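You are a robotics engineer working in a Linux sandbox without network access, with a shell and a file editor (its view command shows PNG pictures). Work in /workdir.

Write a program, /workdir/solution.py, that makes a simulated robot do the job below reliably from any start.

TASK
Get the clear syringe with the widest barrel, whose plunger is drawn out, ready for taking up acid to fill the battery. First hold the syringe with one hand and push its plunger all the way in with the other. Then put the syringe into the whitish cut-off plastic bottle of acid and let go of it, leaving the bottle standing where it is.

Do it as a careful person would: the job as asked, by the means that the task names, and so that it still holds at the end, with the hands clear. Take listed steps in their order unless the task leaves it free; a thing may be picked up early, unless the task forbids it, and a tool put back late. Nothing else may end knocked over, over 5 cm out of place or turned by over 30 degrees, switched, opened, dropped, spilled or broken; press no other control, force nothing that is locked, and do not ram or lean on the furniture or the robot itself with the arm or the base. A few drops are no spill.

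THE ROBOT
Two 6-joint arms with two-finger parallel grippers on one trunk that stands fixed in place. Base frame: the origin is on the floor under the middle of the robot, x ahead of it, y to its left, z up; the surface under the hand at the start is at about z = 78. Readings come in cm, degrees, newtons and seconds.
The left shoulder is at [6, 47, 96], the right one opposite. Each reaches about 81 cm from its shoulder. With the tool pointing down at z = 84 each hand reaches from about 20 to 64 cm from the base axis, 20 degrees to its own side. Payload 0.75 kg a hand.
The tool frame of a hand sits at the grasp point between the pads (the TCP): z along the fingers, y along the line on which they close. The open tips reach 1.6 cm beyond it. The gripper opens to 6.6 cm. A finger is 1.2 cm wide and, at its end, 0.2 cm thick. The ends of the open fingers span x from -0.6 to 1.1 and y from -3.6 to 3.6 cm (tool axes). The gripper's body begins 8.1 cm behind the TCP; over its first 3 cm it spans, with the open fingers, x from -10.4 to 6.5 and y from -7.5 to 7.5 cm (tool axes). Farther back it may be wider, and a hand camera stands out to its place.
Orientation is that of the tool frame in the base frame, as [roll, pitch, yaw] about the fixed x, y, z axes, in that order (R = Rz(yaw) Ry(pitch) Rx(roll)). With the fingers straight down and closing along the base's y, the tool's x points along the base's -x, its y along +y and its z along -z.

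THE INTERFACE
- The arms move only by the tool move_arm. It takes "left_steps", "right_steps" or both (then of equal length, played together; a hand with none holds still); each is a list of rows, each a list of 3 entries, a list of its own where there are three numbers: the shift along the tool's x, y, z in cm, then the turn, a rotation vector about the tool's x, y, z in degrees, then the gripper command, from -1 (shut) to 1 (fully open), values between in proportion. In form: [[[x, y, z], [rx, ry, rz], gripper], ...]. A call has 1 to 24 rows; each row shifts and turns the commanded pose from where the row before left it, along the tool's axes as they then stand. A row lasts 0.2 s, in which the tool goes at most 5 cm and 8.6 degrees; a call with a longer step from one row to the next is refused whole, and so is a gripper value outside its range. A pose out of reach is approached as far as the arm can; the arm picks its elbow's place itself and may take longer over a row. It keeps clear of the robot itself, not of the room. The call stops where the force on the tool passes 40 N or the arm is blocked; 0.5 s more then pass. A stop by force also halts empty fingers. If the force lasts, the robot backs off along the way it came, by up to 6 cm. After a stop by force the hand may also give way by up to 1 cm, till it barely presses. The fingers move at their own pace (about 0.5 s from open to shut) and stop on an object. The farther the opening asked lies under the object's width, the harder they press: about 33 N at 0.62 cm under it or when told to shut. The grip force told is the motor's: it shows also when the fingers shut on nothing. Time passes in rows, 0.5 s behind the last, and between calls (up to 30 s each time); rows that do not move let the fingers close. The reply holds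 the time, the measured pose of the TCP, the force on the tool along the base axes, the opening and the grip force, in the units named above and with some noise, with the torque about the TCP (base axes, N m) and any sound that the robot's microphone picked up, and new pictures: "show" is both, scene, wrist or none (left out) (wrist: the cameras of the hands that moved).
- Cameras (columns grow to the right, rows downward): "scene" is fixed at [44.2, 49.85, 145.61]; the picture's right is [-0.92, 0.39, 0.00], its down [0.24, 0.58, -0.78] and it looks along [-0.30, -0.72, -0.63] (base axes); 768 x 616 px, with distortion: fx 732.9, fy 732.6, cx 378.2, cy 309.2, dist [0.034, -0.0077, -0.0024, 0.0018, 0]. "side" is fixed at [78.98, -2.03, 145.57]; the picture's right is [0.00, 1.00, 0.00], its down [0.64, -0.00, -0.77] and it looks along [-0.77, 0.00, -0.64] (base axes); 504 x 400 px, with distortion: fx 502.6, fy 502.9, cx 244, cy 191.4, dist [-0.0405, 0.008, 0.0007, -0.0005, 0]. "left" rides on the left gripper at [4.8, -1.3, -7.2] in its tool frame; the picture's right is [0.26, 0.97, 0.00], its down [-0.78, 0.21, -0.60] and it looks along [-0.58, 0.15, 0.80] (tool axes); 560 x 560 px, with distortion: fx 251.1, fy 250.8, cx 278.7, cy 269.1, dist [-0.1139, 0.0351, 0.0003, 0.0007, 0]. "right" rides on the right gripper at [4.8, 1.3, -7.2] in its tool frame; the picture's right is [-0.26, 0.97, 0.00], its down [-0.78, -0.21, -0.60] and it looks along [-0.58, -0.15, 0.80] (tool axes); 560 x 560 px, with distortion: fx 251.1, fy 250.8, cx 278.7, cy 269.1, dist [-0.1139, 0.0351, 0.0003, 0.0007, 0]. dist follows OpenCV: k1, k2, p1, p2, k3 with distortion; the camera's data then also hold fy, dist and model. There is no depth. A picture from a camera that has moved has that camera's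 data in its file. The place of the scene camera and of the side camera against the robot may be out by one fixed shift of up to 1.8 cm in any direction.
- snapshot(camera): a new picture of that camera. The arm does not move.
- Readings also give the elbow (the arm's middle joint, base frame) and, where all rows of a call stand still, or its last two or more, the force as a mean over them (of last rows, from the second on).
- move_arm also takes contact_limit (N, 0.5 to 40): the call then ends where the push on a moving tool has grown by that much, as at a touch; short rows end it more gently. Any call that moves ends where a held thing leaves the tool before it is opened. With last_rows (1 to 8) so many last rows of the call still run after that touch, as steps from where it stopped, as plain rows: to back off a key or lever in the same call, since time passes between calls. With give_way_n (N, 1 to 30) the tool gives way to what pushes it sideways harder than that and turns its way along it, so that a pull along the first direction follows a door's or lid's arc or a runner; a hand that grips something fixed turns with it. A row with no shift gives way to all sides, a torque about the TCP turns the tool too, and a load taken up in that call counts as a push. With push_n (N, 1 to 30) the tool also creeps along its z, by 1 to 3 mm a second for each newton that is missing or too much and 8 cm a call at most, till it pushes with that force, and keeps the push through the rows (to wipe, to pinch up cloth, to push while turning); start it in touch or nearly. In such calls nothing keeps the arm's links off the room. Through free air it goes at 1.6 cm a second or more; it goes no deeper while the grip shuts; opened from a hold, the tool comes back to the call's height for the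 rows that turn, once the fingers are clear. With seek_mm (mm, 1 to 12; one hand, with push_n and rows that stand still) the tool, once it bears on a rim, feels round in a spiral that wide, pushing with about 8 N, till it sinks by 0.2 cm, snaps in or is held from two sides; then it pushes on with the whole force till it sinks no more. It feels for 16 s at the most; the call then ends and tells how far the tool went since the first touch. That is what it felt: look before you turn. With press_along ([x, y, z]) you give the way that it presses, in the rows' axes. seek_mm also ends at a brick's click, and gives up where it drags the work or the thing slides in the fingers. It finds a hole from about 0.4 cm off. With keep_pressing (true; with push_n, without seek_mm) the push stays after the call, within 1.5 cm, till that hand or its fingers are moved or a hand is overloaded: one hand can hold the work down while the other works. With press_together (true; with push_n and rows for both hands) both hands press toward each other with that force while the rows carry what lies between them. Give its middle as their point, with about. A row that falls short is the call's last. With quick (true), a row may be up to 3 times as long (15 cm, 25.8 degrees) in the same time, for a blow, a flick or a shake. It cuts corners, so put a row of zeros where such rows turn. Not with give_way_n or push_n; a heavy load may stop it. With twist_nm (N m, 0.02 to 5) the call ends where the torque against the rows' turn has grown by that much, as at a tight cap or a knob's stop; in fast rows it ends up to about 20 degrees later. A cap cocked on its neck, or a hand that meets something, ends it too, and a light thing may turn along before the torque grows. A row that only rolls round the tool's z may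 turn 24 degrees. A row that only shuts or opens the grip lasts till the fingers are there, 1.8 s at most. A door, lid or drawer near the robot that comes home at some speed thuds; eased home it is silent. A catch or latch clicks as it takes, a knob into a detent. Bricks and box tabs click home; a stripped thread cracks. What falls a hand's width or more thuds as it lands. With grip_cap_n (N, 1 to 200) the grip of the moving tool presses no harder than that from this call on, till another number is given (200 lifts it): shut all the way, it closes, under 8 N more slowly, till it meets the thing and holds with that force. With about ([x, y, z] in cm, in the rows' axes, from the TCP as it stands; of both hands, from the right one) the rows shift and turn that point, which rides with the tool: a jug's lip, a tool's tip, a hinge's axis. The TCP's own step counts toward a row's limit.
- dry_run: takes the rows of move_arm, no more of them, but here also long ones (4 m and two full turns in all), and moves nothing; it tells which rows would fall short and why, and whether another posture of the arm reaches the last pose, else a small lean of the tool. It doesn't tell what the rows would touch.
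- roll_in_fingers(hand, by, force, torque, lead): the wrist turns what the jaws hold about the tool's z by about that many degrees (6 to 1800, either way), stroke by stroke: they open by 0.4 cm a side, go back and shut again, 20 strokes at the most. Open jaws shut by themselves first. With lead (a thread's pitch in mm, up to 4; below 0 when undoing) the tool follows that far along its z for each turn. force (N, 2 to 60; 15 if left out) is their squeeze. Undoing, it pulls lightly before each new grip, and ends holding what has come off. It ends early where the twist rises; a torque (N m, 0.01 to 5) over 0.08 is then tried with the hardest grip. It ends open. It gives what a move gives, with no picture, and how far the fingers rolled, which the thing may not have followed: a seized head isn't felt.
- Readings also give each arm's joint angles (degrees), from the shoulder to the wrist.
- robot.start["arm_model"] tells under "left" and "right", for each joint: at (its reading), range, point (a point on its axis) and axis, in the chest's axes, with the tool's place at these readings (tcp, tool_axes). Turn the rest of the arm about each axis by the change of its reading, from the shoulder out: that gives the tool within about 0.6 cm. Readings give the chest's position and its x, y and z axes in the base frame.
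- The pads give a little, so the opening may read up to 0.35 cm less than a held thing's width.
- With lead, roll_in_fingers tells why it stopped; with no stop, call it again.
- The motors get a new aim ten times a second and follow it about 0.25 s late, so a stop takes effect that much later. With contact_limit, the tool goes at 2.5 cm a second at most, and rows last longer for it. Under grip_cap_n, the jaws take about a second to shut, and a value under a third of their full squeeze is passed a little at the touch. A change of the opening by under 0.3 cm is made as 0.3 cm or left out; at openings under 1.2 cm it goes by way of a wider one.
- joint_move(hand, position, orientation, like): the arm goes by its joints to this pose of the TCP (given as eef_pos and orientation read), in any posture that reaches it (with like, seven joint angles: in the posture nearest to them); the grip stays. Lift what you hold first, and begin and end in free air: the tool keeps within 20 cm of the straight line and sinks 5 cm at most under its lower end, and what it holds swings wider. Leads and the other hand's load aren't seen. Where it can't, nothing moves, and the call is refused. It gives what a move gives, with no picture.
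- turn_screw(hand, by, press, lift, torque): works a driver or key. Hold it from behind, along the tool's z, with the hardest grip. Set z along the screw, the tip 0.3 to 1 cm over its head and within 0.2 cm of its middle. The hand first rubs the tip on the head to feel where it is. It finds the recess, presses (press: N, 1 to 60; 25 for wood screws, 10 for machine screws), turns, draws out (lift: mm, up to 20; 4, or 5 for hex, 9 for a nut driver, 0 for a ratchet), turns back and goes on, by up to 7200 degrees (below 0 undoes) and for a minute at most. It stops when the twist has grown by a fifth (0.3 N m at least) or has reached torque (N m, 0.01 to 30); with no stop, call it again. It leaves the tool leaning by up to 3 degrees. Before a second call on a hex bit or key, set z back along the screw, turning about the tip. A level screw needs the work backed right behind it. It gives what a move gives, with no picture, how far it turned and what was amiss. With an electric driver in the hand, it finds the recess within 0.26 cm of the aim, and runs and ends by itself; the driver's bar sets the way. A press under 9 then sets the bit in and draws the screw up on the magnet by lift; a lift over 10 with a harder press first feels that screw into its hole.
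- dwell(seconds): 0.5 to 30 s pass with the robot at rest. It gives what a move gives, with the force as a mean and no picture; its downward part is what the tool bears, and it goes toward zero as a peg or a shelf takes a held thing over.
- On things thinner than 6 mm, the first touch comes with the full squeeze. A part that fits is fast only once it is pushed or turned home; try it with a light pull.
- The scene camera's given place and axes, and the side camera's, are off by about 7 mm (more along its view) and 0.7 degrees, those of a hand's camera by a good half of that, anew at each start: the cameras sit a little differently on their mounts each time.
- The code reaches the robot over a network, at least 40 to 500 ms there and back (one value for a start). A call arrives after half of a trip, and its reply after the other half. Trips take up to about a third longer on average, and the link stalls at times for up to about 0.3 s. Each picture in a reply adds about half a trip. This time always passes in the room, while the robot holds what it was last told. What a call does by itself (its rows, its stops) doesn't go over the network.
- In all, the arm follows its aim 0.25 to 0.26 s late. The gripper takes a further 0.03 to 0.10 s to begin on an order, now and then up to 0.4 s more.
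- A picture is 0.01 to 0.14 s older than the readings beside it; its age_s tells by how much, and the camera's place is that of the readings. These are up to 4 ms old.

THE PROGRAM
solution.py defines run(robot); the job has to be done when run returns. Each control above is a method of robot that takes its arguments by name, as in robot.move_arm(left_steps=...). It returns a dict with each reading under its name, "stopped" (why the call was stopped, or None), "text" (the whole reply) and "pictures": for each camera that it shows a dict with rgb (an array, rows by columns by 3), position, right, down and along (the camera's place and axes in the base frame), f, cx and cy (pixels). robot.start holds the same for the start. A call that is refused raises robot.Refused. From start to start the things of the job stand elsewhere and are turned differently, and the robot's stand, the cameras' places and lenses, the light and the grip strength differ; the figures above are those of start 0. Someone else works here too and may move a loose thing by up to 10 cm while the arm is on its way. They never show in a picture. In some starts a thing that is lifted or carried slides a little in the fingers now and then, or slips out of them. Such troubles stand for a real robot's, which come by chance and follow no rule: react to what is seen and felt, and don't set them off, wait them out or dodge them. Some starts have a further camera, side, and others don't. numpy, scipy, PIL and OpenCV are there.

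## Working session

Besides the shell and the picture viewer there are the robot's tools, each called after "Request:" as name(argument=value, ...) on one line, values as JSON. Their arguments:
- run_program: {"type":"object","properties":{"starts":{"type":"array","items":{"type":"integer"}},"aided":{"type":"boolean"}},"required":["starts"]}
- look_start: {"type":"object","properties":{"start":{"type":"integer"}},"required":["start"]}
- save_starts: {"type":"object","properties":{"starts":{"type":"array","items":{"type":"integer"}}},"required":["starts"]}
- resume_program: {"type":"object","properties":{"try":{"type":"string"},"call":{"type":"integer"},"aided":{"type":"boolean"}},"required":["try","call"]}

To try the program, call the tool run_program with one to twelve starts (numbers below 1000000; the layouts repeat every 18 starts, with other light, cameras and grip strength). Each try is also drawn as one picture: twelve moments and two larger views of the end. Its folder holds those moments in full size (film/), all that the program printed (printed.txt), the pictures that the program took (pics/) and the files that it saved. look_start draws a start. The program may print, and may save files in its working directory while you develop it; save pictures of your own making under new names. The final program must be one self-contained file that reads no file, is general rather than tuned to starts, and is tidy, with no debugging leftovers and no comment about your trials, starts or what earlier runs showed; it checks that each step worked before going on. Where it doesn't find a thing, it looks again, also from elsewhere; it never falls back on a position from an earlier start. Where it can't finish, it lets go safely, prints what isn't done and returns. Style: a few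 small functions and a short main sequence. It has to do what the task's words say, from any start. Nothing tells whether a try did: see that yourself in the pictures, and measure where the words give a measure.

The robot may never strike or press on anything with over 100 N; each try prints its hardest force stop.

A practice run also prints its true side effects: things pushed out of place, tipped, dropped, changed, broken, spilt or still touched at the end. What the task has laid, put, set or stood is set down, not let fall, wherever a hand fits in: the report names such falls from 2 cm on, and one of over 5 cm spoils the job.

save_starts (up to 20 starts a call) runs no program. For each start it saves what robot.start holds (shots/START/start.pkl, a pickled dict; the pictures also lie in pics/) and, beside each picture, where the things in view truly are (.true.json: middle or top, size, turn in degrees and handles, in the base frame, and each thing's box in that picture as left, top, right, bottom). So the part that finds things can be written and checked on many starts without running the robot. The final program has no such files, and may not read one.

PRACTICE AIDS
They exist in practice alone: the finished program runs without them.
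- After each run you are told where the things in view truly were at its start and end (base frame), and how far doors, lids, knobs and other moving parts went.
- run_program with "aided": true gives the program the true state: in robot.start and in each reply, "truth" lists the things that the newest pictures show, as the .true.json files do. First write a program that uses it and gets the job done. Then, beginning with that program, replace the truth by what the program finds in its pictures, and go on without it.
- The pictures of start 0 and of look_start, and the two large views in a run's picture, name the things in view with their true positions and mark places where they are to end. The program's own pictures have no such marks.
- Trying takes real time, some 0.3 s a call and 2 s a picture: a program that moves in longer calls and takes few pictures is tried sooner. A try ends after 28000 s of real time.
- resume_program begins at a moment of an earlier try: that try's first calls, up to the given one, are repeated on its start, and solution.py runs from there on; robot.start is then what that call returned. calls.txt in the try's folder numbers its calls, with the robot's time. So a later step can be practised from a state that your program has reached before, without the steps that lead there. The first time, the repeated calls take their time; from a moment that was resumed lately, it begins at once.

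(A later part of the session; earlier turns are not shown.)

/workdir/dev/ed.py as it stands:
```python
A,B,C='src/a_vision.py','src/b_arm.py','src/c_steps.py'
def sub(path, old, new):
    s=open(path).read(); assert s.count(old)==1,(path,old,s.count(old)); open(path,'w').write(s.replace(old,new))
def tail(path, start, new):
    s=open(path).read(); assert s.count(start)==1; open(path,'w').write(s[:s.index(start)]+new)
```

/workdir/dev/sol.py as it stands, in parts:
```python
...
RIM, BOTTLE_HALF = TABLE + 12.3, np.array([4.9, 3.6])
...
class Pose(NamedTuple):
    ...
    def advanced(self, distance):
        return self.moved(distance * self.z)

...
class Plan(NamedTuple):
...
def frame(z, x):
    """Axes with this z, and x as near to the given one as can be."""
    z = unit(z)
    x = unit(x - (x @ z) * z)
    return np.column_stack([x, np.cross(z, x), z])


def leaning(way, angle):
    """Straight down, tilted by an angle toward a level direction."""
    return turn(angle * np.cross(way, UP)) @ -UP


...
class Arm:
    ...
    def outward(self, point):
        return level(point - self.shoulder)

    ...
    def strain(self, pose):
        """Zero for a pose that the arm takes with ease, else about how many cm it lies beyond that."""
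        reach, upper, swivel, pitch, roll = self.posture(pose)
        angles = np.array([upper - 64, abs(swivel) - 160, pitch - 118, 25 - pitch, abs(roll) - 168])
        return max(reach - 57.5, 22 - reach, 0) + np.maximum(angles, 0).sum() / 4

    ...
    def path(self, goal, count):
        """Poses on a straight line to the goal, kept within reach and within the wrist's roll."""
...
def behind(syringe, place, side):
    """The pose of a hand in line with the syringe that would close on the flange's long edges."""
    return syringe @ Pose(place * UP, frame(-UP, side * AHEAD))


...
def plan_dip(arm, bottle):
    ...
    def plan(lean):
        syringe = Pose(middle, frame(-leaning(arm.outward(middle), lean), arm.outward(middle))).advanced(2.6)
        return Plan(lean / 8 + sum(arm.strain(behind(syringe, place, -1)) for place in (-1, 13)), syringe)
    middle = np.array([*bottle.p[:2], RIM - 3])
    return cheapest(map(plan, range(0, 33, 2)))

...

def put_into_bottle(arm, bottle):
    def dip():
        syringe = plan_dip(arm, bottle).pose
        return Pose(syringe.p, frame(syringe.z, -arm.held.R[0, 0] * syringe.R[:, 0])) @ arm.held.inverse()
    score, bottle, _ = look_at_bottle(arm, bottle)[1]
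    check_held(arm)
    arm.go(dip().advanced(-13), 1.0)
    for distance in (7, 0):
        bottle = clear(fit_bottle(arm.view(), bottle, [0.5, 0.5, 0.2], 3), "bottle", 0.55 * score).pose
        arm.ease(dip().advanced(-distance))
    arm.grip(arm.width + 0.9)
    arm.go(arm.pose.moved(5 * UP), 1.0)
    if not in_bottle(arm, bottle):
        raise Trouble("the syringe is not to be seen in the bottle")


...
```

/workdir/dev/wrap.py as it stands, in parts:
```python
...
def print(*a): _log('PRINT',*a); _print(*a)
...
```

Request:
run_program(starts=[116,124,112], aided=true)

```text
start 116: the program ran to its end; ended at 173 s after 128 calls; force stops 0; side effects: none; picture: runs/017_start116/film.png
truly, at the start (base frame, cm): wide syringe middle [27.6, 23.0, 78.7], turned 156.0 degrees; wide syringe plunger middle [33.8, 20.2, 78.9], slid to 3.5 (shut 0.0, open 4.2); cut-off plastic bottle middle [40.6, 10.5, 84.3], turned -90.0 degrees; black meter lead middle [50.1, -47.2, 78.3]; red probe lead middle [50.3, -53.0, 78.2]; white business card middle [51.8, 15.8, 78.0], turned 1.0 degrees
truly, at the end (base frame, cm): wide syringe middle [40.2, 10.9, 85.3], turned 69.0 degrees; wide syringe plunger middle [39.3, 8.5, 87.3], slid to -0.0 (shut 0.0, open 4.2); cut-off plastic bottle middle [39.9, 10.3, 84.3], turned -93.0 degrees; black meter lead middle [50.1, -47.2, 78.3]; red probe lead middle [50.3, -53.0, 78.2]; voltmeter dial middle [60.2, -46.0, 81.5], turned to 0.0 degrees (shut 0.0, open 55.0); red test probe middle [58.9, -37.3, 78.8], turned -8.0 degrees; voltmeter clip jaw middle [57.1, -33.0, 78.5], turned to -0.0 degrees (shut 0.0, open 27.0); voltmeter clip middle [57.2, -32.0, 78.5], turned 5.0 degrees
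truly, parts that move: wide syringe plunger slides from 0 (shut) to 42 (open) mm: 35 at the start, -0 to 35 on the way, -0 at the end; voltmeter dial turns from 0 (shut) to 55 (open) degrees: 0 at the start, 0 to 0 on the way, 0 at the end; voltmeter clip jaw turns from 0 (shut) to 27 (open) degrees: -0 at the start, -0 to -0 on the way, -0 at the end; tweezers arm turns from 0 (shut) to 5 (open) degrees: -0 at the start, -0 to -0 on the way, -0 at the end
Done: the plunger is in and the syringe is in the bottle.

start 124: the program ran to its end; ended at 159 s after 124 calls; force stops 0; side effects: none; picture: runs/017_start124/film.png
truly, at the start (base frame, cm): wide syringe middle [53.2, 8.9, 78.7], turned -7.0 degrees; wide syringe plunger middle [46.5, 9.6, 78.9], slid to 3.5 (shut 0.0, open 4.2); cut-off plastic bottle middle [60.3, -11.7, 84.3], turned -73.0 degrees
truly, at the end (base frame, cm): wide syringe middle [60.4, -11.0, 85.4], turned 89.0 degrees; wide syringe plunger middle [60.3, -13.7, 87.4], slid to -0.0 (shut 0.0, open 4.2); cut-off plastic bottle middle [60.3, -11.7, 84.3], turned -73.0 degrees
truly, parts that move: wide syringe plunger slides from 0 (shut) to 42 (open) mm: 35 at the start, -0 to 35 on the way, -0 at the end; voltmeter clip jaw turns from 0 (shut) to 27 (open) degrees: -0 at the start, -0 to -0 on the way, -0 at the end; tweezers arm turns from 0 (shut) to 5 (open) degrees: -0 at the start, -0 to -0 on the way, -0 at the end
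Done: the plunger is in and the syringe is in the bottle.

start 112: the program ran to its end; ended at 151 s after 122 calls; force stops 0; side effects: none; picture: runs/017_start112/film.png
truly, at the start (base frame, cm): wide syringe middle [43.2, 4.9, 78.7], turned 112.0 degrees; wide syringe plunger middle [45.8, -1.4, 78.9], slid to 3.5 (shut 0.0, open 4.2); cut-off plastic bottle middle [29.8, -12.1, 84.3], turned 44.0 degrees; blue and yellow business card middle [56.9, 15.1, 78.0], turned 0.0 degrees
truly, at the end (base frame, cm): wide syringe middle [29.2, -12.4, 85.2], turned -141.0 degrees; wide syringe plunger middle [31.3, -10.8, 87.2], slid to -0.0 (shut 0.0, open 4.2); cut-off plastic bottle middle [29.8, -12.1, 84.3], turned 44.0 degrees; black meter lead middle [55.1, -42.2, 78.3]; red probe lead middle [55.3, -48.0, 78.2]
truly, parts that move: wide syringe plunger slides from 0 (shut) to 42 (open) mm: 35 at the start, -0 to 35 on the way, -0 at the end; voltmeter clip jaw turns from 0 (shut) to 27 (open) degrees: -0 at the start, -0 to -0 on the way, -0 at the end; tweezers arm turns from 0 (shut) to 5 (open) degrees: -0 at the start, -0 to -0 on the way, -0 at the end
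Done: the plunger is in and the syringe is in the bottle.
```

```bash
cd /workdir && for s in 116 124 112; do echo == $s; awk '/put_into_bottle>ease/{f=1} f' runs/017_start$s/trace.txt | sed -e 's/joints allow.*\]  *GAP/GAP/' -e 's/right joints allow.*//' -e 's/put_into_bottle//' | cut -c1-200 | head -42 | tail -32; done
```

```text
== 116
105 t144.5 >view R [38.43  6.9  95.21] lag [ 0.13 -0.38 -0.72] z [ 0.18  0.44 -0.88] Fz -2.4 w 1.51 q [57 38 56  6 59 -5]  
106    pic right  SYR [39.1, 8.3, 91.0] ax [-0.22, -0.32, 0.92] now -0.0 BOT [40.6, 10.5, 84.3] -90.0
         model syr middle [39.44  8.51 91.74] axis [-0.25 -0.4   0.88] held [-0.03  0.03 -0.64] reach 56.13
107    pic right  SYR [39.1, 8.3, 91.0] ax [-0.22, -0.32, 0.92] now -0.0 BOT [40.6, 10.5, 84.3] -90.0
      = clear (0.34 <[40.33 10.73 78.26] z[0. 0. 1.] x[-0.01 -1.    0.  ]> 0.00) [fit 18] 0.0s  score 0.34 
108 t147.5 >ease>nudge R [39.13  8.39 92.17] lag [ 0.14 -0.3  -0.6 ] z [ 0.18  0.44 -0.88] Fz -4.4 w 1.51 q [58 43 52  6 58 -5]  
109    pic right  SYR [39.8, 9.8, 87.9] ax [-0.22, -0.32, 0.92] now -0.0 BOT [40.6, 10.5, 84.3] -90.0
         model syr middle [40.14  9.99 88.7 ] axis [-0.25 -0.4   0.88] held [-0.03  0.03 -0.64] reach 56.84 GAP [ 0.18 -0.08  3.58]
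110 t149.4 >ease>nudge R [39.47  9.   90.54] lag [ 0.15 -0.39 -0.62] z [ 0.18  0.43 -0.89] Fz -1.3 w 1.51 q [58 46 50  5 57 -5]  
111    pic right  SYR [40.1, 10.4, 86.3] ax [-0.22, -0.31, 0.92] now -0.0 BOT [40.6, 10.5, 84.3] -90.0
         model syr middle [40.48 10.58 87.05] axis [-0.25 -0.39  0.89] held [-0.03  0.03 -0.64] reach 57.29 GAP [-0.02  0.03  1.81]
112 t151.0 >ease>nudge R [39.69  9.54 89.8 ] lag [ 0.19 -0.33 -0.5 ] z [ 0.18  0.43 -0.88] Fz -3.1 w 1.51 q [58 48 48  5 57 -5]  
113    pic right  SYR [40.3, 10.9, 85.6] ax [-0.22, -0.32, 0.92] now -0.0 BOT [40.6, 10.5, 84.3] -90.0
         model syr middle [40.7  11.13 86.32] axis [-0.25 -0.4   0.88] held [-0.03  0.03 -0.64] reach 57.56 GAP [0.11 0.02 0.89]
114 t152.4 >ease>nudge R [39.91  9.86 89.42] lag [ 0.29 -0.37 -0.07] z [ 0.18  0.43 -0.88] Fz 1.7 w 1.51 q [58 49 46  5 57 -5]  
115    pic right  SYR [40.5, 11.2, 85.2] ax [-0.22, -0.32, 0.92] now -0.0 BOT [40.5, 10.5, 84.3] -90.0
         model syr middle [40.93 11.47 85.95] axis [-0.25 -0.4   0.88] held [-0.03  0.03 -0.64] reach 57.82 GAP [0.26 0.08 0.37]
116 t153.6 >ease>nudge R [39.99  9.94 89.15] lag [ 0.45 -0.34  0.07] z [ 0.18  0.43 -0.88] Fz 1.4 w 1.51 q [58 49 46  5 57 -4]  
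117    pic right  SYR [40.6, 11.3, 84.9] ax [-0.22, -0.32, 0.92] now -0.0 BOT [40.3, 10.4, 84.3] -90.0
         model syr middle [41.01 11.53 85.67] axis [-0.25 -0.4   0.88] held [-0.03  0.03 -0.64] reach 57.93 GAP [0.22 0.13 0.08]
118 t155.8 >grip R [40.07  9.97 88.93] lag [ 0.53 -0.3  -0.15] z [ 0.18  0.43 -0.88] Fz 3.5 w 2.4 q [58 50 46  5 57 -5]  
119    pic right  SYR [40.2, 10.9, 85.3] ax [-0.29, -0.75, 0.59] now -0.0 BOT [39.9, 10.3, 84.3] -93.0
         reach 57.93 57.84
120 t157.9  R [39.98  9.76 90.86] lag [-0.09 -0.22 -3.08] z [ 0.18  0.43 -0.89] Fz 1.5 w 2.4 q [58 49 43  5 61 -4]  
121    pic right  SYR [40.2, 10.9, 85.3] ax [-0.29, -0.75, 0.59] now -0.0 BOT [39.9, 10.3, 84.3] -93.0
         reach 58.17 58.24
122 t159.9 >in_bottle>look_at_bottle>travel R [ 40.33  10.16 103.26] lag [ 0.26  0.19 -3.04] z [ 0.28  0.58 -0.77] Fz 7.6 w 2.4 q [58 38 44  5 58 -5]  
123 t161.4 >in_bottle>look_at_bottle>travel R [ 35.75   2.66 104.23] lag [ 0.43  0.35 -2.07] z [ 0.25  0.4  -0.88] Fz 5.4 w 2.4 q [59 25 60  0 67  0]  
124 t162.3 >in_bottle>look_at_bottle>travel R [ 35.54   2.36 102.03] lag [ 0.22  0.05 -2.24] z [ 0.24  0.39 -0.89] Fz 5.3 w 2.4 q [59 24 65 -1 64  0]  
125 t163.2 >in_bottle>look_at_bottle>view R [ 35.53   2.36 102.01] lag [ 0.21  0.05 -2.27] z [ 0.24  0.39 -0.89] Fz 5.3 w 2.4 q [59 24 65 -1 63  0]  
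126    pic right  SYR [40.2, 10.9, 85.3] ax [-0.29, -0.75, 0.59] now -0.0 BOT [39.9, 10.3, 84.3] -93.0
      = clear (0.40 <[39.32 10.6  78.24] z[0. 0. 1.] x[-0.08 -1.    0.  ]> 0.00) [fit 19] 0.0s  score 0.40 
== 124
103 t134.0 >view R [ 57.13 -13.84  94.87] lag [-0.23 -0.19  0.09] z [ 0.37  0.29 -0.88] Fz -0.9 w 1.48 q [32 33 64  4 55 -4]  
104    pic right  SYR [58.1, -13.4, 91.2] ax [-0.26, -0.2, 0.94] now -0.0 BOT [60.3, -11.7, 84.3] -73.0
         model syr middle [ 58.44 -13.04  91.62] axis [-0.33 -0.23  0.92] held [-0.16 -0.06 -1.  ] reach 54.44
105    pic right  SYR [58.1, -13.4, 91.2] ax [-0.26, -0.2, 0.94] now -0.0 BOT [60.3, -11.7, 84.3] -73.0
      = clear (0.56 <[ 60.48 -11.55  78.43] z[0. 0. 1.] x[-0.3   0.95  0.  ]> 0.00) [fit 18] 0.0s  score 0.56 
106 t136.7 >ease>nudge R [ 58.54 -12.8   91.78] lag [-0.17 -0.13  0.08] z [ 0.37  0.29 -0.88] Fz -1.2 w 1.48 q [32 38 61  4 53 -4]  
107    pic right  SYR [59.5, -12.4, 88.1] ax [-0.26, -0.2, 0.94] now -0.0 BOT [60.3, -11.7, 84.3] -73.0
         model syr middle [ 59.84 -12.    88.53] axis [-0.33 -0.23  0.92] held [-0.16 -0.06 -1.  ] reach 55.08 GAP [ 0.05 -0.02  3.45]
108 t138.3 >ease>nudge R [ 59.14 -12.32  90.21] lag [-0.2  -0.11  0.04] z [ 0.36  0.29 -0.89] Fz -0.1 w 1.48 q [32 41 59  4 52 -3]  
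109    pic right  SYR [60.1, -11.9, 86.6] ax [-0.26, -0.2, 0.94] now -0.0 BOT [60.3, -11.7, 84.3] -73.0
         model syr middle [ 60.44 -11.53  86.96] axis [-0.33 -0.23  0.92] held [-0.16 -0.06 -1.  ] reach 55.47 GAP [-0.01 -0.05  1.7 ]
110 t139.8 >ease>nudge R [ 59.56 -12.04  89.42] lag [-0.19 -0.09  0.13] z [ 0.37  0.29 -0.88] Fz -0.4 w 1.48 q [32 42 58  4 52 -3]  
111    pic right  SYR [60.5, -11.6, 85.8] ax [-0.26, -0.2, 0.94] now -0.0 BOT [60.3, -11.7, 84.3] -73.0
         model syr middle [ 60.87 -11.25  86.17] axis [-0.33 -0.23  0.92] held [-0.16 -0.06 -1.  ] reach 55.72 GAP [ 0.06 -0.03  0.77]
112 t141.1 >ease>nudge R [ 59.82 -11.91  88.71] lag [-0.19 -0.14  0.12] z [ 0.37  0.29 -0.88] Fz 0.2 w 1.48 q [32 44 57  4 52 -3]  
113    pic right  SYR [60.8, -11.5, 85.1] ax [-0.26, -0.2, 0.94] now -0.0 BOT [60.3, -11.7, 84.3] -73.0
         model syr middle [ 61.13 -11.12  85.46] axis [-0.33 -0.23  0.92] held [-0.16 -0.06 -1.  ] reach 55.93 GAP [-0.02  0.03  0.  ]
114 t142.7 >grip R [ 59.84 -11.91  88.71] lag [-0.18 -0.14  0.12] z [ 0.37  0.28 -0.89] Fz 0.8 w 2.38 q [32 44 57  3 52 -3]  
115    pic right  SYR [60.4, -10.8, 85.0] ax [-0.33, -0.58, 0.74] now -0.0 BOT [60.3, -11.7, 84.3] -73.0
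         reach 55.93 55.78
116 t144.8  R [ 59.57 -11.95  91.38] lag [-0.26 -0.04 -2.33] z [ 0.34  0.27 -0.9 ] Fz -7.2 w 2.38 q [32 44 52  3 59 -3]  
117    pic right  SYR [60.4, -11.0, 85.4] ax [-0.01, -0.81, 0.59] now -0.0 BOT [60.3, -11.7, 84.3] -73.0
         reach 57.05 56.84
118 t146.9 >in_bottle>look_at_bottle>travel R [ 60.03 -11.79 103.74] lag [ 0.19  0.12 -2.56] z [ 0.46  0.35 -0.82] Fz 4.9 w 2.38 q [32 37 44  4 65 -3]  
119 t148.1 >in_bottle>look_at_bottle>travel R [ 54.46 -15.73 104.72] lag [ 0.66  0.17 -1.58] z [ 0.32  0.23 -0.92] Fz 7.1 w 2.38 q [32 30 50  1 78 -1]  
120 t148.9 >in_bottle>look_at_bottle>travel R [ 54.12 -15.94 103.47] lag [ 0.32 -0.04 -1.73] z [ 0.31  0.21 -0.93] Fz 7.7 w 2.38 q [32 29 53  1 76  0]  
121 t149.8 >in_bottle>look_at_bottle>view R [ 54.11 -15.94 103.46] lag [ 0.31 -0.04 -1.74] z [ 0.31  0.21 -0.93] Fz 9.7 w 2.38 q [33 29 54  1 76  0]  
122    pic right  SYR [60.4, -11.0, 85.4] ax [-0.01, -0.81, 0.59] now -0.0 BOT [60.3, -11.7, 84.3] -73.0
      = clear (0.71 <[ 60.6  -11.53  78.5 ] z[0. 0. 1.] x[-0.27  0.96  0.  ]> 0.00) [fit 19] 0.0s  score 0.71 
      = in_bottle True [fit 20] 4.4s  score 0.69 
PRINT Done: the plunger is in and the syringe is in the bottle.
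123 t155.2 free_hands>park>travel R [ 54.02 -15.97 104.81] lag [ 0.22 -0.07 -1.49] z [ 0.32  0.22 -0.92] Fz -9.3 w 2.38 q [33 29 51  1 78  0]  
== 112
         model syr middle [ 30.26 -11.46  92.43] axis [-0.01 -0.01  1.  ] held [ 0.03  0.01 -0.9 ] reach 48.49 GAP [ 0.07 -0.01  0.14]
103 t130.1 >view R [ 30.25 -11.45  96.08] lag [0.25 0.25 0.83] z [-0.03 -0.01 -1.  ] Fz 7.0 w 1.47 q [55 17 84  1 81 -2]  
104    pic right  SYR [29.9, -12.2, 92.2] ax [0.07, 0.06, 1.0] now -0.0 BOT [29.8, -12.1, 84.3] 44.0
         model syr middle [ 30.28 -11.44  92.38] axis [-0.01 -0.01  1.  ] held [ 0.03  0.01 -0.9 ] reach 48.49
105    pic right  SYR [29.9, -12.2, 92.2] ax [0.07, 0.06, 1.0] now -0.0 BOT [29.8, -12.1, 84.3] 44.0
      = clear (0.62 <[ 29.85 -11.65  78.31] z[0. 0. 1.] x[0.67 0.74 0.  ]> 0.00) [fit 18] 0.0s  score 0.62 
106 t132.6 >ease>nudge R [ 30.13 -11.59  92.62] lag [0.36 0.22 0.91] z [-0.04 -0.01 -1.  ] Fz 6.9 w 1.47 q [55 18 88  1 75 -2]  
107    pic right  SYR [29.8, -12.3, 88.7] ax [0.07, 0.06, 1.0] now -0.0 BOT [29.8, -12.1, 84.3] 44.0
         model syr middle [ 30.15 -11.6   88.92] axis [-0. -0.  1.] held [ 0.03  0.01 -0.9 ] reach 46.98 GAP [0.08 0.12 3.63]
108 t134.1 >ease>nudge R [ 29.95 -11.67  90.72] lag [0.37 0.17 0.82] z [-0.04 -0.01 -1.  ] Fz 6.6 w 1.47 q [55 19 91  2 72 -3]  
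109    pic right  SYR [29.6, -12.4, 86.8] ax [0.08, 0.06, 1.0] now -0.0 BOT [29.8, -12.1, 84.3] 44.0
         model syr middle [ 29.96 -11.67  87.02] axis [ 0. -0.  1.] held [ 0.03  0.01 -0.9 ] reach 46.29 GAP [-0.02  0.07  1.73]
110 t135.4 >ease>nudge R [ 29.94 -11.71  89.68] lag [0.43 0.11 0.78] z [-0.04 -0.01 -1.  ] Fz 6.9 w 1.47 q [55 20 92  2 70 -3]  
111    pic right  SYR [29.6, -12.4, 85.8] ax [0.08, 0.06, 0.99] now -0.0 BOT [29.8, -12.1, 84.3] 44.0
         model syr middle [ 29.94 -11.72  85.98] axis [0. 0. 1.] held [ 0.03  0.01 -0.9 ] reach 45.94 GAP [-0.03  0.1   0.69]
112 t136.5 >ease>nudge R [ 29.92 -11.55  89.  ] lag [0.49 0.21 0.79] z [-0.04 -0.01 -1.  ] Fz 7.5 w 1.47 q [55 20 92  2 69 -2]  
113    pic right  SYR [29.5, -12.3, 85.1] ax [0.08, 0.06, 0.99] now -0.0 BOT [29.8, -12.1, 84.3] 44.0
         model syr middle [ 29.91 -11.55  85.3 ] axis [ 0.01 -0.    1.  ] held [ 0.03  0.01 -0.9 ] reach 45.71 GAP [0.12 0.02 0.01]
114 t138.0 >grip R [ 29.82 -11.55  88.83] lag [0.38 0.22 0.62] z [-0.05 -0.01 -1.  ] Fz 6.3 w 2.37 q [55 20 92  2 69 -2]  
115    pic right  SYR [29.2, -12.4, 85.2] ax [0.62, 0.5, 0.61] now -0.0 BOT [29.8, -12.1, 84.3] 44.0
         reach 45.71 45.94
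116 t139.9  R [ 29.84 -11.73  92.53] lag [ 0.02 -0.18 -1.3 ] z [-0.06 -0.04 -1.  ] Fz -9.9 w 2.37 q [55 19 87  2 78 -2]  
117    pic right  SYR [29.2, -12.4, 85.2] ax [0.62, 0.5, 0.61] now -0.0 BOT [29.8, -12.1, 84.3] 44.0
         reach 47.74 47.72
118 t141.6 >in_bottle>look_at_bottle>travel R [ 30.   -11.58 105.34] lag [ 0.19 -0.03 -0.96] z [-0.05 -0.02 -1.  ] Fz -9.5 w 2.37 q [ 55  17  66   2 100  -2]  
119 t142.4 >in_bottle>look_at_bottle>travel R [ 30.43 -11.53 105.74] lag [ 0.58  0.12 -1.16] z [-0.02 -0.02 -1.  ] Fz 5.1 w 2.37 q [ 55  16  66   0 100  -1]  
120 t143.2 >in_bottle>look_at_bottle>view R [ 30.41 -11.51 105.74] lag [ 0.56  0.13 -1.16] z [-0.01 -0.02 -1.  ] Fz 5.3 w 2.37 q [ 56  16  66   0 100  -1]  
121    pic right  SYR [29.2, -12.4, 85.2] ax [0.62, 0.5, 0.61] now -0.0 BOT [29.8, -12.1, 84.3] 44.0
      = clear (0.81 <[ 29.97 -11.56  78.41] z[0. 0. 1.] x[0.67 0.74 0.  ]> 0.00) [fit 19] 0.0s  score 0.81 
      = in_bottle True [fit 20] 4.2s  score 0.78 
PRINT Done: the plunger is in and the syringe is in the bottle.
122 t150.7 free_hands>park>travel R [ 28.62 -42.07 109.97] lag [ 0.61 -0.08 -0.03] z [-0.01  0.01 -1.  ] Fz 8.7 w 2.37 q [ 12 -22 102   1 101  11]  
```

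```bash
cd /workdir && for r in 015_start116 017_start116 017_start124; do grep "park" runs/$r/trace.txt | grep " R \[" | sed -e 's/right joints allow.*//' | cut -c1-200 | sed -n '1p;$p'; done; grep -n "^120 \|^122 " runs/017_start116/calls.txt | cut -c1-400; python3 - <<'EOF'
import json,glob
f=sorted(glob.glob('/workdir/shots/8/pics/*scene.true.json'))[0]
for t in json.load(open(f)):
    if 'syringe' in t['name'] or 'bottle' in t['name']: print(t)
EOF
```

```text
16 t17.5 survey>park>travel R [ 28.5  -42.09 109.86] lag [ 0.5  -0.08 -0.14] z [ 0.01 -0.   -1.  ] Fz 5.2 w 6.59 q [ 12 -23 102   0 100  12]  
117 t169.9 free_hands>park>travel R [ 28.26 -41.81 109.96] lag [ 0.26  0.2  -0.04] z [-0.01 -0.   -1.  ] Fz 5.6 w 2.4 q [ 13 -23 102   0 101  12]  
16 t17.6 survey>park>travel R [ 28.53 -42.1  109.84] lag [ 0.53 -0.09 -0.16] z [ 0.   -0.01 -1.  ] Fz 5.5 w 6.59 q [ 12 -23 102   0 100  13]  
128 t173.2 free_hands>park>travel R [ 28.44 -41.79 109.86] lag [ 0.44  0.22 -0.14] z [-0.  0. -1.] Fz 5.6 w 2.4 q [ 13 -23 102   0 101  12]  
16 t18.7 survey>park>travel R [ 28.31 -41.93 109.89] lag [ 0.32  0.09 -0.12] z [-0.    0.01 -1.  ] Fz 6.1 w 6.6 q [ 12 -23 103   1 101  12]  
124 t158.8 free_hands>park>travel R [ 28.49 -42.01 109.7 ] lag [ 0.5   0.01 -0.31] z [-0.    0.02 -1.  ] Fz 5.4 w 2.38 q [ 11 -23 103   1 100  11]  
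120:120 157.9 s move_arm
122:122 159.9 s move_armTraceback (most recent call last):
  File "<stdin>", line 4, in <module>
TypeError: string indices must be integers, not 'str'
```

```bash
cd /workdir && ls runs/017_start116/pics | grep png | tail -14; python3 - <<'EOF'
import glob,cv2,numpy as np
fs=sorted(glob.glob('/workdir/runs/017_start116/pics/*right.png'))
ims=[cv2.imread(f) for f in (fs[-9],fs[-6],fs[-4],fs[-3])]
cv2.imwrite('/workdir/dev/a.png',np.vstack([np.hstack(ims[:2]),np.hstack(ims[2:])]))
EOF
```

```text
118_right.png
121_right.png
124_right.png
126_right.png
128_right.png
129_right.png
131_right.png
133_right.png
136_right.png
138_right.png
140_right.png
142_right.png
145_right.png
150_right.png
```

View /workdir/dev/a.png

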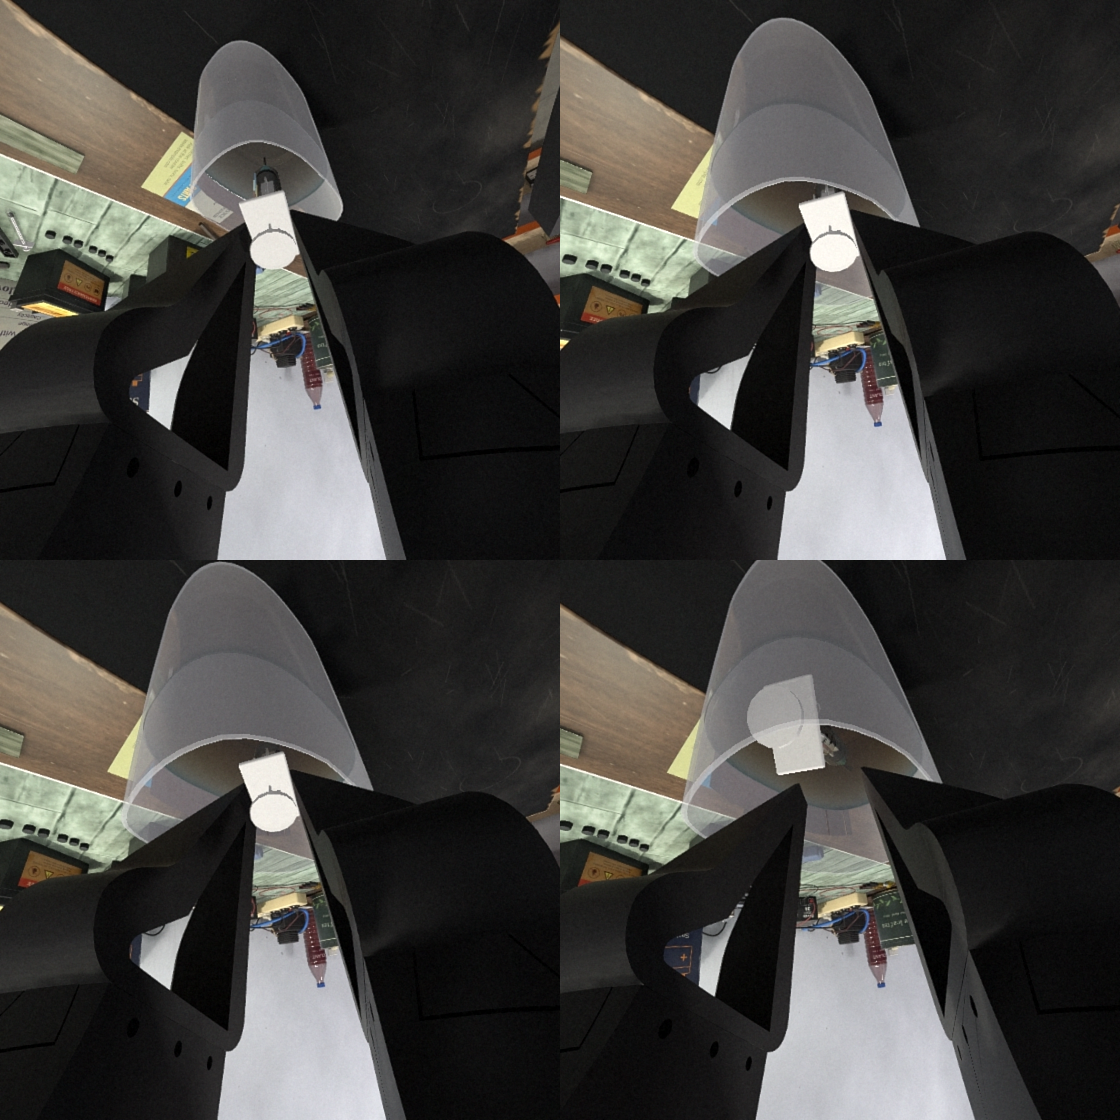

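```bash
cd /workdir && python3 - <<'EOF'
import sys; sys.path.insert(0,'dev')
from ed import *
sub(C,'''        syringe = Pose(middle, frame(-leaning(arm.outward(middle), lean), arm.outward(middle))).advanced(2.6)
        return Plan(lean / 8 + sum(arm.strain(behind(syringe, place, -1)) for place in (-1, 13)), syringe)
    middle = np.array([*bottle.p[:2], RIM - 3])
''','''        middle = np.array([*bottle.p[:2], RIM - 2.6 + lean / 40])
        syringe = Pose(middle, frame(-leaning(way, lean), way)).advanced(2.6)
        return Plan(lean / 8 + sum(arm.strain(behind(syringe, place, -1)) for place in (-1, 13)), syringe)
    way = arm.outward(bottle.p)
''')
EOF
python3 - <<'EOF'
import re,glob,numpy as np
rows=[]
for f in glob.glob('/workdir/runs/01[0156]*/trace.txt'):
    for l in open(f):
        m=re.search(r'lag \[([^\]]*)\]',l)
        if m: rows.append((np.linalg.norm([float(x) for x in m.group(1).split()]),f.split('/')[-2],l.split()[2]))
rows.sort(reverse=True)
for r in rows[:12]: print(round(r[0],2),r[1],r[2])
EOF
grep -n "PRINT\|choose_hands\|plan_laying\|plan_presenting\|SYR" runs/014_start16/trace.txt | grep -v "pic side" | cut -c1-190 | awk 'NR>14' | head -90
```

```text
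18.26 015_start116 prepare>present>travel
18.2 010_start26 prepare>present>travel
18.13 011_start62 prepare>present>travel
15.36 016_start118 prepare>pick_up>hover>travel
14.17 011_start64 prepare>pick_up>travel
11.48 010_start50 prepare>present>travel
11.15 016_start122 prepare>present>travel
9.35 016_start118 prepare>present>travel
9.31 011_start64 prepare>present>travel
9.28 011_start59 prepare>pick_up>travel
8.78 011_start59 prepare>free_hands>lay_down>park>travel
7.89 010_start3039 prepare>lay_down>travel
62:      = plan_presenting (<[49.36 -4.82 92.9 ] z[ 0.32 -0.92 -0.22] x[-0.22 -0.3   0.93]> -1) [fit 9] 0.7s  score 0.64 
70:50    pic right  SYR [51.6, -2.8, 93.0] ax [-0.23, -0.24, 0.94] now 3.5 BOT [60.3, -11.7, 84.3] -73.0
74:53    pic right  SYR [51.6, -2.8, 93.0] ax [-0.23, -0.24, 0.94] now 3.5 BOT [60.3, -11.7, 84.3] -73.0
95:72    pic left  SYR [51.4, -2.4, 90.5] ax [-0.2, -0.25, 0.95] now -0.0 BOT [60.3, -11.7, 84.3] -73.0
100:76    pic right  SYR [51.4, -2.4, 90.5] ax [-0.2, -0.26, 0.95] now -0.0 BOT [60.3, -11.7, 84.3] -73.0
104:79    pic right  SYR [51.4, -2.4, 90.5] ax [-0.2, -0.26, 0.95] now -0.0 BOT [60.3, -11.7, 84.3] -73.0
115:PRINT Trouble: test.
120:92    pic scene  SYR [48.5, -5.2, 95.6] ax [-0.15, -0.22, 0.96] now -0.0 BOT [60.3, -11.7, 84.3] -73.0
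124:      = plan_laying (6.79 <[50.87 -0.09 83.88] z[ 0.77 -0.   -0.64] x[-0.64  0.   -0.77]>) [fit 16] 0.2s  score 0.77 
129:98    pic right  SYR [53.5, -0.7, 89.3] ax [-0.71, 0.02, 0.7] now -0.0 BOT [60.3, -11.7, 84.3] -73.0
131:      = plan_laying (6.94 <[51.3   0.14 83.69] z[ 0.77 -0.   -0.64] x[-0.64  0.   -0.77]>) [fit 17] 0.2s  score 0.62 
138:105    pic scene  SYR [56.2, -3.4, 78.7] ax [-0.75, -0.66, 0.02] now 0.0 BOT [60.3, -11.7, 84.3] -73.0
145:107 t163.7 prepare>choose_hands>pick_up>hover>grip R [ 28.55 -41.91 109.46] lag [ 0.55  0.08 -0.52] z [-0.02 -0.01 -1.  ] Fz 1.1 w 6.59 q [ 13 -22 103   0 101  12]  right joints allow a 
147:108 t168.0 prepare>choose_hands>pick_up>hover>travel R [ 53.1   -7.35 105.8 ] lag [-0.04 -0.41 -0.5 ] z [ 0.39  0.34 -0.86] Fz 4.9 w 6.59 q [40 33 44  0 72 -1]  right joints allow a turn
148:109 t170.2 prepare>choose_hands>pick_up>hover>travel R [53.01 -7.34 88.43] lag [-0.14 -0.41 -0.4 ] z [ 0.19  0.16 -0.97] Fz 5.4 w 6.59 q [40 49 45  0 72 -1]  right joints allow a turn ab
149:110 t171.1 prepare>choose_hands>pick_up>hover>view R [52.95 -7.38 88.17] lag [-0.2  -0.45 -0.67] z [ 0.18  0.16 -0.97] Fz -2.5 w 6.59 q [40 49 45  0 72 -1]  right joints allow a turn abo
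150:111    pic right  SYR [56.2, -3.4, 78.7] ax [-0.75, -0.66, 0.02] now 0.0 BOT [60.3, -11.7, 84.3] -73.0
152:112 t175.6 prepare>choose_hands>pick_up>hover>grip R [52.89 -7.33 88.08] lag [-0.26 -0.4  -0.76] z [ 0.18  0.16 -0.97] Fz -1.1 w 2.96 q [40 49 45  0 72 -1]  right joints allow a turn abo
154:113 t178.1 prepare>choose_hands>pick_up>hover R [54.39 -4.91 81.59] lag [-0.17 -0.32 -0.35] z [ 0.23  0.2  -0.95] Fz 4.6 w 2.96 q [41 56 44  0 62 -1]  right joints allow a turn about the
155:114 t179.0 prepare>choose_hands>pick_up>hover>view R [54.42 -4.92 81.58] lag [-0.14 -0.32 -0.36] z [ 0.23  0.2  -0.95] Fz 5.6 w 2.96 q [41 56 44  0 62 -1]  right joints allow a turn abou
156:115    pic right  SYR [56.2, -3.4, 78.7] ax [-0.75, -0.66, 0.02] now 0.0 BOT [60.7, -11.7, 84.3] -76.0
158:116 t180.8 prepare>choose_hands>pick_up>touch_down>ease>nudge R [54.84 -4.39 81.45] lag [ 0.06 -0.19  0.65] z [ 0.26  0.22 -0.94] Fz 12.6 w 2.96 q [41 57 44  0 60  0]  right joints allow
159:117 t182.2 prepare>choose_hands>pick_up>touch_down>ease>nudge R [54.99 -4.13 81.35] lag [0.29 0.07 1.69] z [ 0.26  0.23 -0.94] Fz 18.5 w 2.96 q [41 57 44  0 59 -1]  right joints allow a 
160:118 t183.5 prepare>choose_hands>pick_up>touch_down>ease>nudge R [55.19 -4.02 81.27] lag [0.67 0.36 2.74] z [ 0.27  0.23 -0.93] Fz 18.6 w 2.96 q [41 57 44  0 58 -1]  right joints allow a 
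161:119 t184.6 prepare>choose_hands>pick_up>touch_down>ease>nudge R [55.04 -4.18 81.16] lag [1.07 0.65 2.87] z [ 0.27  0.23 -0.93] Fz 22.9 w 2.96 q [41 57 45  0 58 -2]  right joints allow a 
162:120 t185.9 prepare>choose_hands>pick_up>touch_down>ease>nudge R [54.95 -4.25 81.14] lag [1.17 0.69 3.98] z [ 0.26  0.23 -0.94] Fz 23.6 w 2.96 q [41 57 45  0 58 -2]  right joints allow a 
163:PRINT Trouble: the right hand met something on its way.
171:128    pic scene  SYR [56.2, -3.4, 78.7] ax [-0.75, -0.66, 0.02] now 0.0 BOT [61.2, -11.2, 84.3] -73.0
175:130    pic scene  SYR [56.2, -3.4, 78.7] ax [-0.75, -0.66, 0.02] now 0.0 BOT [61.2, -11.2, 84.3] -73.0
182:132 t210.3 prepare>choose_hands>pick_up>hover>grip R [ 28.37 -41.83 109.51] lag [ 0.37  0.16 -0.47] z [-0.02  0.   -1.  ] Fz 2.5 w 6.59 q [ 12 -22 103   0 101  12]  right joints allow a 
184:133 t214.8 prepare>choose_hands>pick_up>hover>travel R [ 52.93  -7.21 105.63] lag [-0.22 -0.27 -0.67] z [ 0.39  0.33 -0.86] Fz 2.1 w 6.59 q [40 33 44  0 72 -1]  right joints allow a turn
185:134 t217.0 prepare>choose_hands>pick_up>hover>travel R [52.93 -7.14 88.16] lag [-0.21 -0.21 -0.68] z [ 0.19  0.16 -0.97] Fz -2.3 w 6.59 q [40 49 45  0 72 -1]  right joints allow a turn a
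186:135 t217.9 prepare>choose_hands>pick_up>hover>view R [52.92 -7.14 87.99] lag [-0.23 -0.2  -0.85] z [ 0.18  0.16 -0.97] Fz -2.7 w 6.59 q [40 50 44  0 72 -1]  right joints allow a turn abo
187:136    pic right  SYR [56.2, -3.4, 78.7] ax [-0.75, -0.66, 0.02] now 0.0 BOT [61.2, -11.2, 84.3] -73.0
189:137 t222.6 prepare>choose_hands>pick_up>hover>grip R [52.89 -7.1  87.97] lag [-0.26 -0.16 -0.87] z [ 0.18  0.16 -0.97] Fz -3.5 w 2.96 q [40 50 44  0 72 -1]  right joints allow a turn abo
191:138 t224.9 prepare>choose_hands>pick_up>hover R [54.3  -4.91 81.51] lag [-0.24 -0.34 -0.43] z [ 0.23  0.19 -0.95] Fz 2.4 w 2.96 q [41 57 43  0 63  0]  right joints allow a turn about the
192:139 t225.8 prepare>choose_hands>pick_up>hover>view R [54.41 -4.71 81.34] lag [-0.13 -0.14 -0.6 ] z [ 0.24  0.2  -0.95] Fz 8.7 w 2.96 q [41 57 44  0 61  0]  right joints allow a turn abou
193:140    pic right  SYR [56.2, -3.4, 78.7] ax [-0.75, -0.66, 0.02] now 0.0 BOT [61.3, -11.2, 84.1] -73.0
195:141 t227.6 prepare>choose_hands>pick_up>touch_down>ease>nudge R [54.7  -4.45 81.41] lag [-0.1  -0.15  0.49] z [ 0.25  0.21 -0.95] Fz 11.3 w 2.96 q [41 57 44  0 60  0]  right joints allow
196:142 t228.9 prepare>choose_hands>pick_up>touch_down>ease>nudge R [55.17 -4.03 81.32] lag [0.34 0.2  1.49] z [ 0.27  0.23 -0.94] Fz 16.3 w 2.96 q [41 57 43  0 59 -1]  right joints allow a 
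197:143 t230.1 prepare>choose_hands>pick_up>touch_down>ease>nudge R [55.06 -4.17 81.22] lag [0.77 0.5  1.62] z [ 0.27  0.23 -0.94] Fz 15.7 w 2.96 q [41 57 44  0 58 -2]  right joints allow a 
198:144 t231.4 prepare>choose_hands>pick_up>touch_down>ease>nudge R [55.02 -4.18 81.21] lag [0.94 0.59 2.74] z [ 0.27  0.23 -0.94] Fz 18.5 w 2.96 q [41 57 44  0 58 -1]  right joints allow a 
199:145 t232.7 prepare>choose_hands>pick_up>touch_down>ease>nudge R [55.11 -4.12 81.14] lag [1.2  0.75 3.79] z [ 0.27  0.22 -0.94] Fz 28.3 w 2.96 q [41 57 44 -1 58  0]  right joints allow a 
200:PRINT Trouble: the right hand met something on its way.
208:153    pic scene  SYR [56.2, -3.4, 78.7] ax [-0.75, -0.66, 0.02] now 0.0 BOT [61.7, -10.8, 84.3] -71.0
212:155    pic scene  SYR [56.2, -3.4, 78.7] ax [-0.75, -0.66, 0.02] now 0.0 BOT [61.7, -10.8, 84.3] -71.0
219:157 t256.9 prepare>choose_hands>pick_up>hover>grip R [ 28.16 -41.87 109.47] lag [ 0.16  0.12 -0.51] z [-0.02 -0.   -1.  ] Fz 0.2 w 6.59 q [ 13 -23 103   0 101  12]  right joints allow a 
221:158 t261.2 prepare>choose_hands>pick_up>hover>travel R [ 52.35  -6.61 105.32] lag [-0.17 -0.38 -0.98] z [ 0.43  0.27 -0.86] Fz -8.9 w 6.59 q [43 34 44 -6 72  3]  right joints allow a tur
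222:159 t263.6 prepare>choose_hands>pick_up>hover>travel R [52.39 -6.55 88.15] lag [-0.13 -0.33 -0.64] z [ 0.24  0.09 -0.97] Fz 0.9 w 6.59 q [43 50 44 -6 73  3]  right joints allow a turn ab
223:160 t264.5 prepare>choose_hands>pick_up>hover>view R [52.38 -6.58 88.06] lag [-0.14 -0.36 -0.73] z [ 0.23  0.09 -0.97] Fz -0.6 w 6.59 q [43 50 44 -6 73  3]  right joints allow a turn abo
224:161    pic right  SYR [56.2, -3.4, 78.7] ax [-0.75, -0.66, 0.02] now 0.0 BOT [61.7, -10.8, 84.3] -71.0
226:162 t269.3 prepare>choose_hands>pick_up>hover>grip R [52.56 -6.47 88.08] lag [ 0.04 -0.25 -0.71] z [ 0.24  0.1  -0.97] Fz 6.0 w 2.96 q [43 50 44 -6 73  3]  right joints allow a turn abou
228:163 t271.6 prepare>choose_hands>pick_up>hover R [54.15 -4.63 81.47] lag [-0.34 -0.12 -0.47] z [ 0.23  0.2  -0.95] Fz 6.0 w 2.96 q [42 56 44  0 62  0]  right joints allow a turn about the
229:164 t272.5 prepare>choose_hands>pick_up>hover>view R [54.13 -4.61 81.43] lag [-0.36 -0.1  -0.51] z [ 0.23  0.2  -0.95] Fz 6.6 w 2.96 q [42 57 44  0 62  0]  right joints allow a turn abou
230:165    pic right  SYR [56.2, -3.4, 78.7] ax [-0.75, -0.66, 0.02] now 0.0 BOT [61.8, -10.8, 84.2] -71.0
232:166 t274.4 prepare>choose_hands>pick_up>touch_down>ease>nudge R [54.78 -4.35 81.3 ] lag [-0.18  0.    0.42] z [ 0.26  0.21 -0.94] Fz 12.5 w 2.96 q [41 57 43 -1 60  0]  right joints allow
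233:167 t275.7 prepare>choose_hands>pick_up>touch_down>ease>nudge R [55.1  -4.16 81.2 ] lag [0.14 0.21 1.39] z [ 0.27  0.22 -0.94] Fz 15.1 w 2.96 q [41 57 43 -1 59  0]  right joints allow a 
234:168 t277.0 prepare>choose_hands>pick_up>touch_down>ease>nudge R [55.24 -4.03 81.12] lag [0.5  0.47 2.44] z [ 0.28  0.22 -0.93] Fz 17.7 w 2.96 q [41 57 44 -1 58  0]  right joints allow a 
235:169 t278.2 prepare>choose_hands>pick_up>touch_down>ease>nudge R [55.1  -4.26 81.  ] lag [0.9  0.66 2.56] z [ 0.27  0.21 -0.94] Fz 20.0 w 2.96 q [42 57 44 -1 58 -1]  right joints allow a 
236:170 t279.5 prepare>choose_hands>pick_up>touch_down>ease>nudge R [55.09 -4.22 80.99] lag [1.08 0.73 3.66] z [ 0.27  0.21 -0.94] Fz 22.1 w 2.96 q [42 57 44 -1 59  0]  right joints allow a 
237:PRINT Trouble: the right hand met something on its way.
245:178    pic scene  SYR [56.2, -3.4, 78.7] ax [-0.75, -0.66, 0.02] now 0.0 BOT [62.6, -10.4, 84.3] -70.0
249:180    pic scene  SYR [56.2, -3.4, 78.7] ax [-0.75, -0.66, 0.02] now 0.0 BOT [62.6, -10.4, 84.3] -70.0
256:182 t303.8 prepare>choose_hands>pick_up>hover>grip R [ 28.39 -41.79 109.48] lag [ 0.39  0.2  -0.5 ] z [-0.02 -0.   -1.  ] Fz 0.4 w 6.59 q [ 13 -22 103   0 101  12]  right joints allow a 
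258:183 t308.2 prepare>choose_hands>pick_up>hover>travel R [ 53.21  -7.21 105.3 ] lag [ 0.06 -0.27 -1.  ] z [ 0.38  0.33 -0.86] Fz -8.1 w 6.59 q [40 34 43  1 72 -1]  right joints allow a tur
259:184 t310.4 prepare>choose_hands>pick_up>hover>travel R [52.96 -7.24 88.45] lag [-0.19 -0.29 -0.38] z [ 0.19  0.17 -0.97] Fz 5.4 w 6.59 q [40 49 45  0 72 -1]  right joints allow a turn ab
260:185 t311.5 prepare>choose_hands>pick_up>hover>view R [52.97 -7.23 88.42] lag [-0.18 -0.28 -0.41] z [ 0.19  0.17 -0.97] Fz 5.8 w 6.59 q [40 49 45  0 72 -1]  right joints allow a turn abou
261:186    pic right  SYR [56.2, -3.4, 78.7] ax [-0.75, -0.66, 0.02] now 0.0 BOT [62.6, -10.4, 84.3] -70.0
263:187 t316.1 prepare>choose_hands>pick_up>hover>grip R [52.89 -7.27 88.  ] lag [-0.26 -0.33 -0.84] z [ 0.18  0.16 -0.97] Fz -1.8 w 2.96 q [40 49 45  0 72 -1]  right joints allow a turn abo
265:188 t318.4 prepare>choose_hands>pick_up>hover R [54.09 -5.07 80.95] lag [-0.47 -0.51 -0.99] z [ 0.22  0.19 -0.96] Fz 1.2 w 2.96 q [41 57 44  0 62  0]  right joints allow a turn about the
266:189 t319.3 prepare>choose_hands>pick_up>hover>view R [54.1  -5.05 80.95] lag [-0.46 -0.49 -0.99] z [ 0.22  0.19 -0.96] Fz 1.9 w 2.96 q [41 57 44  0 62  0]  right joints allow a turn abou
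267:190    pic right  SYR [56.2, -3.4, 78.7] ax [-0.75, -0.66, 0.02] now 0.0 BOT [62.6, -10.4, 84.3] -70.0
269:191 t321.2 prepare>choose_hands>pick_up>touch_down>ease>nudge R [54.79 -4.2  80.61] lag [-0.29 -0.17 -0.52] z [ 0.25  0.22 -0.94] Fz 6.2 w 2.96 q [41 58 44  0 59  0]  right joints allow 
270:192 t322.5 prepare>choose_hands>pick_up>touch_down>ease>nudge R [54.78 -4.29 79.41] lag [-0.41 -0.23 -0.69] z [ 0.25  0.22 -0.94] Fz 4.3 w 2.96 q [41 59 44  0 58 -1]  right joints allow 
271:193 t323.4 prepare>choose_hands>pick_up>touch_down>nudge R [54.91 -4.16 78.99] lag [-0.42 -0.18 -0.85] z [ 0.25  0.22 -0.94] Fz 3.0 w 2.96 q [41 60 43  0 58 -1]  right joints allow a tur
272:194 t324.4 prepare>choose_hands>pick_up>touch_down>nudge R [55.09 -4.02 79.02] lag [-0.37 -0.09 -0.54] z [ 0.25  0.22 -0.94] Fz 4.5 w 2.96 q [41 60 43  0 58  0]  right joints allow a tur
273:195 t325.3 prepare>choose_hands>pick_up>touch_down>nudge R [55.15 -3.96 78.73] lag [-0.32  0.01 -0.51] z [ 0.26  0.23 -0.94] Fz 5.3 w 2.96 q [41 60 43  0 57  0]  right joints allow a tur
274:196 t326.3 prepare>choose_hands>pick_up>touch_down>nudge R [55.25 -4.1  78.21] lag [-0.23 -0.08 -0.7 ] z [ 0.26  0.22 -0.94] Fz 10.2 w 3.0 q [41 60 44 -1 56  0]  right joints allow a tur
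275:197 t327.2 prepare>choose_hands>pick_up>touch_down>nudge R [55.25 -4.09 78.21] lag [-0.26 -0.21 -0.42] z [ 0.26  0.22 -0.94] Fz 9.3 w 2.96 q [41 60 44  0 56  0]  right joints allow a tur
276:198 t328.1 prepare>choose_hands>pick_up>touch_down>nudge R [55.36 -3.92 78.18] lag [-0.18 -0.16 -0.17] z [ 0.27  0.23 -0.94] Fz 13.2 w 2.96 q [41 60 44  0 55 -1]  right joints allow a tu
277:199 t329.1 prepare>choose_hands>pick_up>touch_down>nudge R [55.39 -3.88 78.2 ] lag [-0.11 -0.15  0.16] z [ 0.27  0.23 -0.93] Fz 12.7 w 2.96 q [41 60 44  0 55  0]  right joints allow a tu
278:200 t330.0 prepare>choose_hands>pick_up>touch_down>nudge R [55.47 -3.85 78.19] lag [ 0.04 -0.1   0.49] z [ 0.27  0.24 -0.93] Fz 18.7 w 2.96 q [41 60 44  0 55  0]  right joints allow a tu
279:201 t330.9 prepare>choose_hands>pick_up>touch_down>nudge R [55.46 -3.85 78.2 ] lag [ 0.15 -0.06  0.86] z [ 0.27  0.24 -0.93] Fz 14.4 w 3.0 q [41 60 43  0 55  0]  right joints allow a tur
280:202 t331.8 prepare>choose_hands>pick_up>touch_down R [55.42 -3.86 78.22] lag [ 0.12 -0.07  0.02] z [ 0.27  0.23 -0.93] Fz 6.8 w 3.0 q [41 60 43  0 56 -1]  right joints allow a turn about
281:203 t333.3 prepare>choose_hands>pick_up>grip R [55.7  -4.21 78.2 ] lag [ 0.4  -0.42  0.01] z [ 0.27  0.23 -0.94] Fz 6.7 w 1.17 q [41 60 43  0 56 -1]  right joints allow a turn about the 
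282:204 t335.1 prepare>choose_hands>pick_up>withdraw R [53.86 -5.64 78.95] lag [-0.64 -0.39 -3.46] z [ 0.23  0.2  -0.95] Fz -6.4 w 1.17 q [41 56 50  0 56 -1]  right joints allow a turn about
283:205 t336.0 prepare>choose_hands>pick_up>check_held>view R [53.83 -5.67 78.99] lag [-0.67 -0.42 -3.42] z [ 0.23  0.2  -0.95] Fz -6.2 w 1.17 q [41 56 51  0 56 -1]  right joints allow a tur
284:206    pic right  SYR [54.7, -5.2, 79.4] ax [-0.75, -0.66, 0.05] now -0.0 BOT [63.4, -10.2, 84.3] -72.0
286:      = plan_laying (6.07 <[ 53.53 -18.21  79.77] z[ 0.    0.64 -0.77] x[-0.   -0.77 -0.64]>) [fit 44] 0.2s  score 0.78 
287:207 t339.5 prepare>choose_hands>lay_down>travel R [ 54.72  -5.04 102.44] lag [ 0.22  0.21 -3.86] z [ 0.42  0.36 -0.84] Fz -0.9 w 1.17 q [41 38 44  0 65 -1]  right joints allow a turn abo
```

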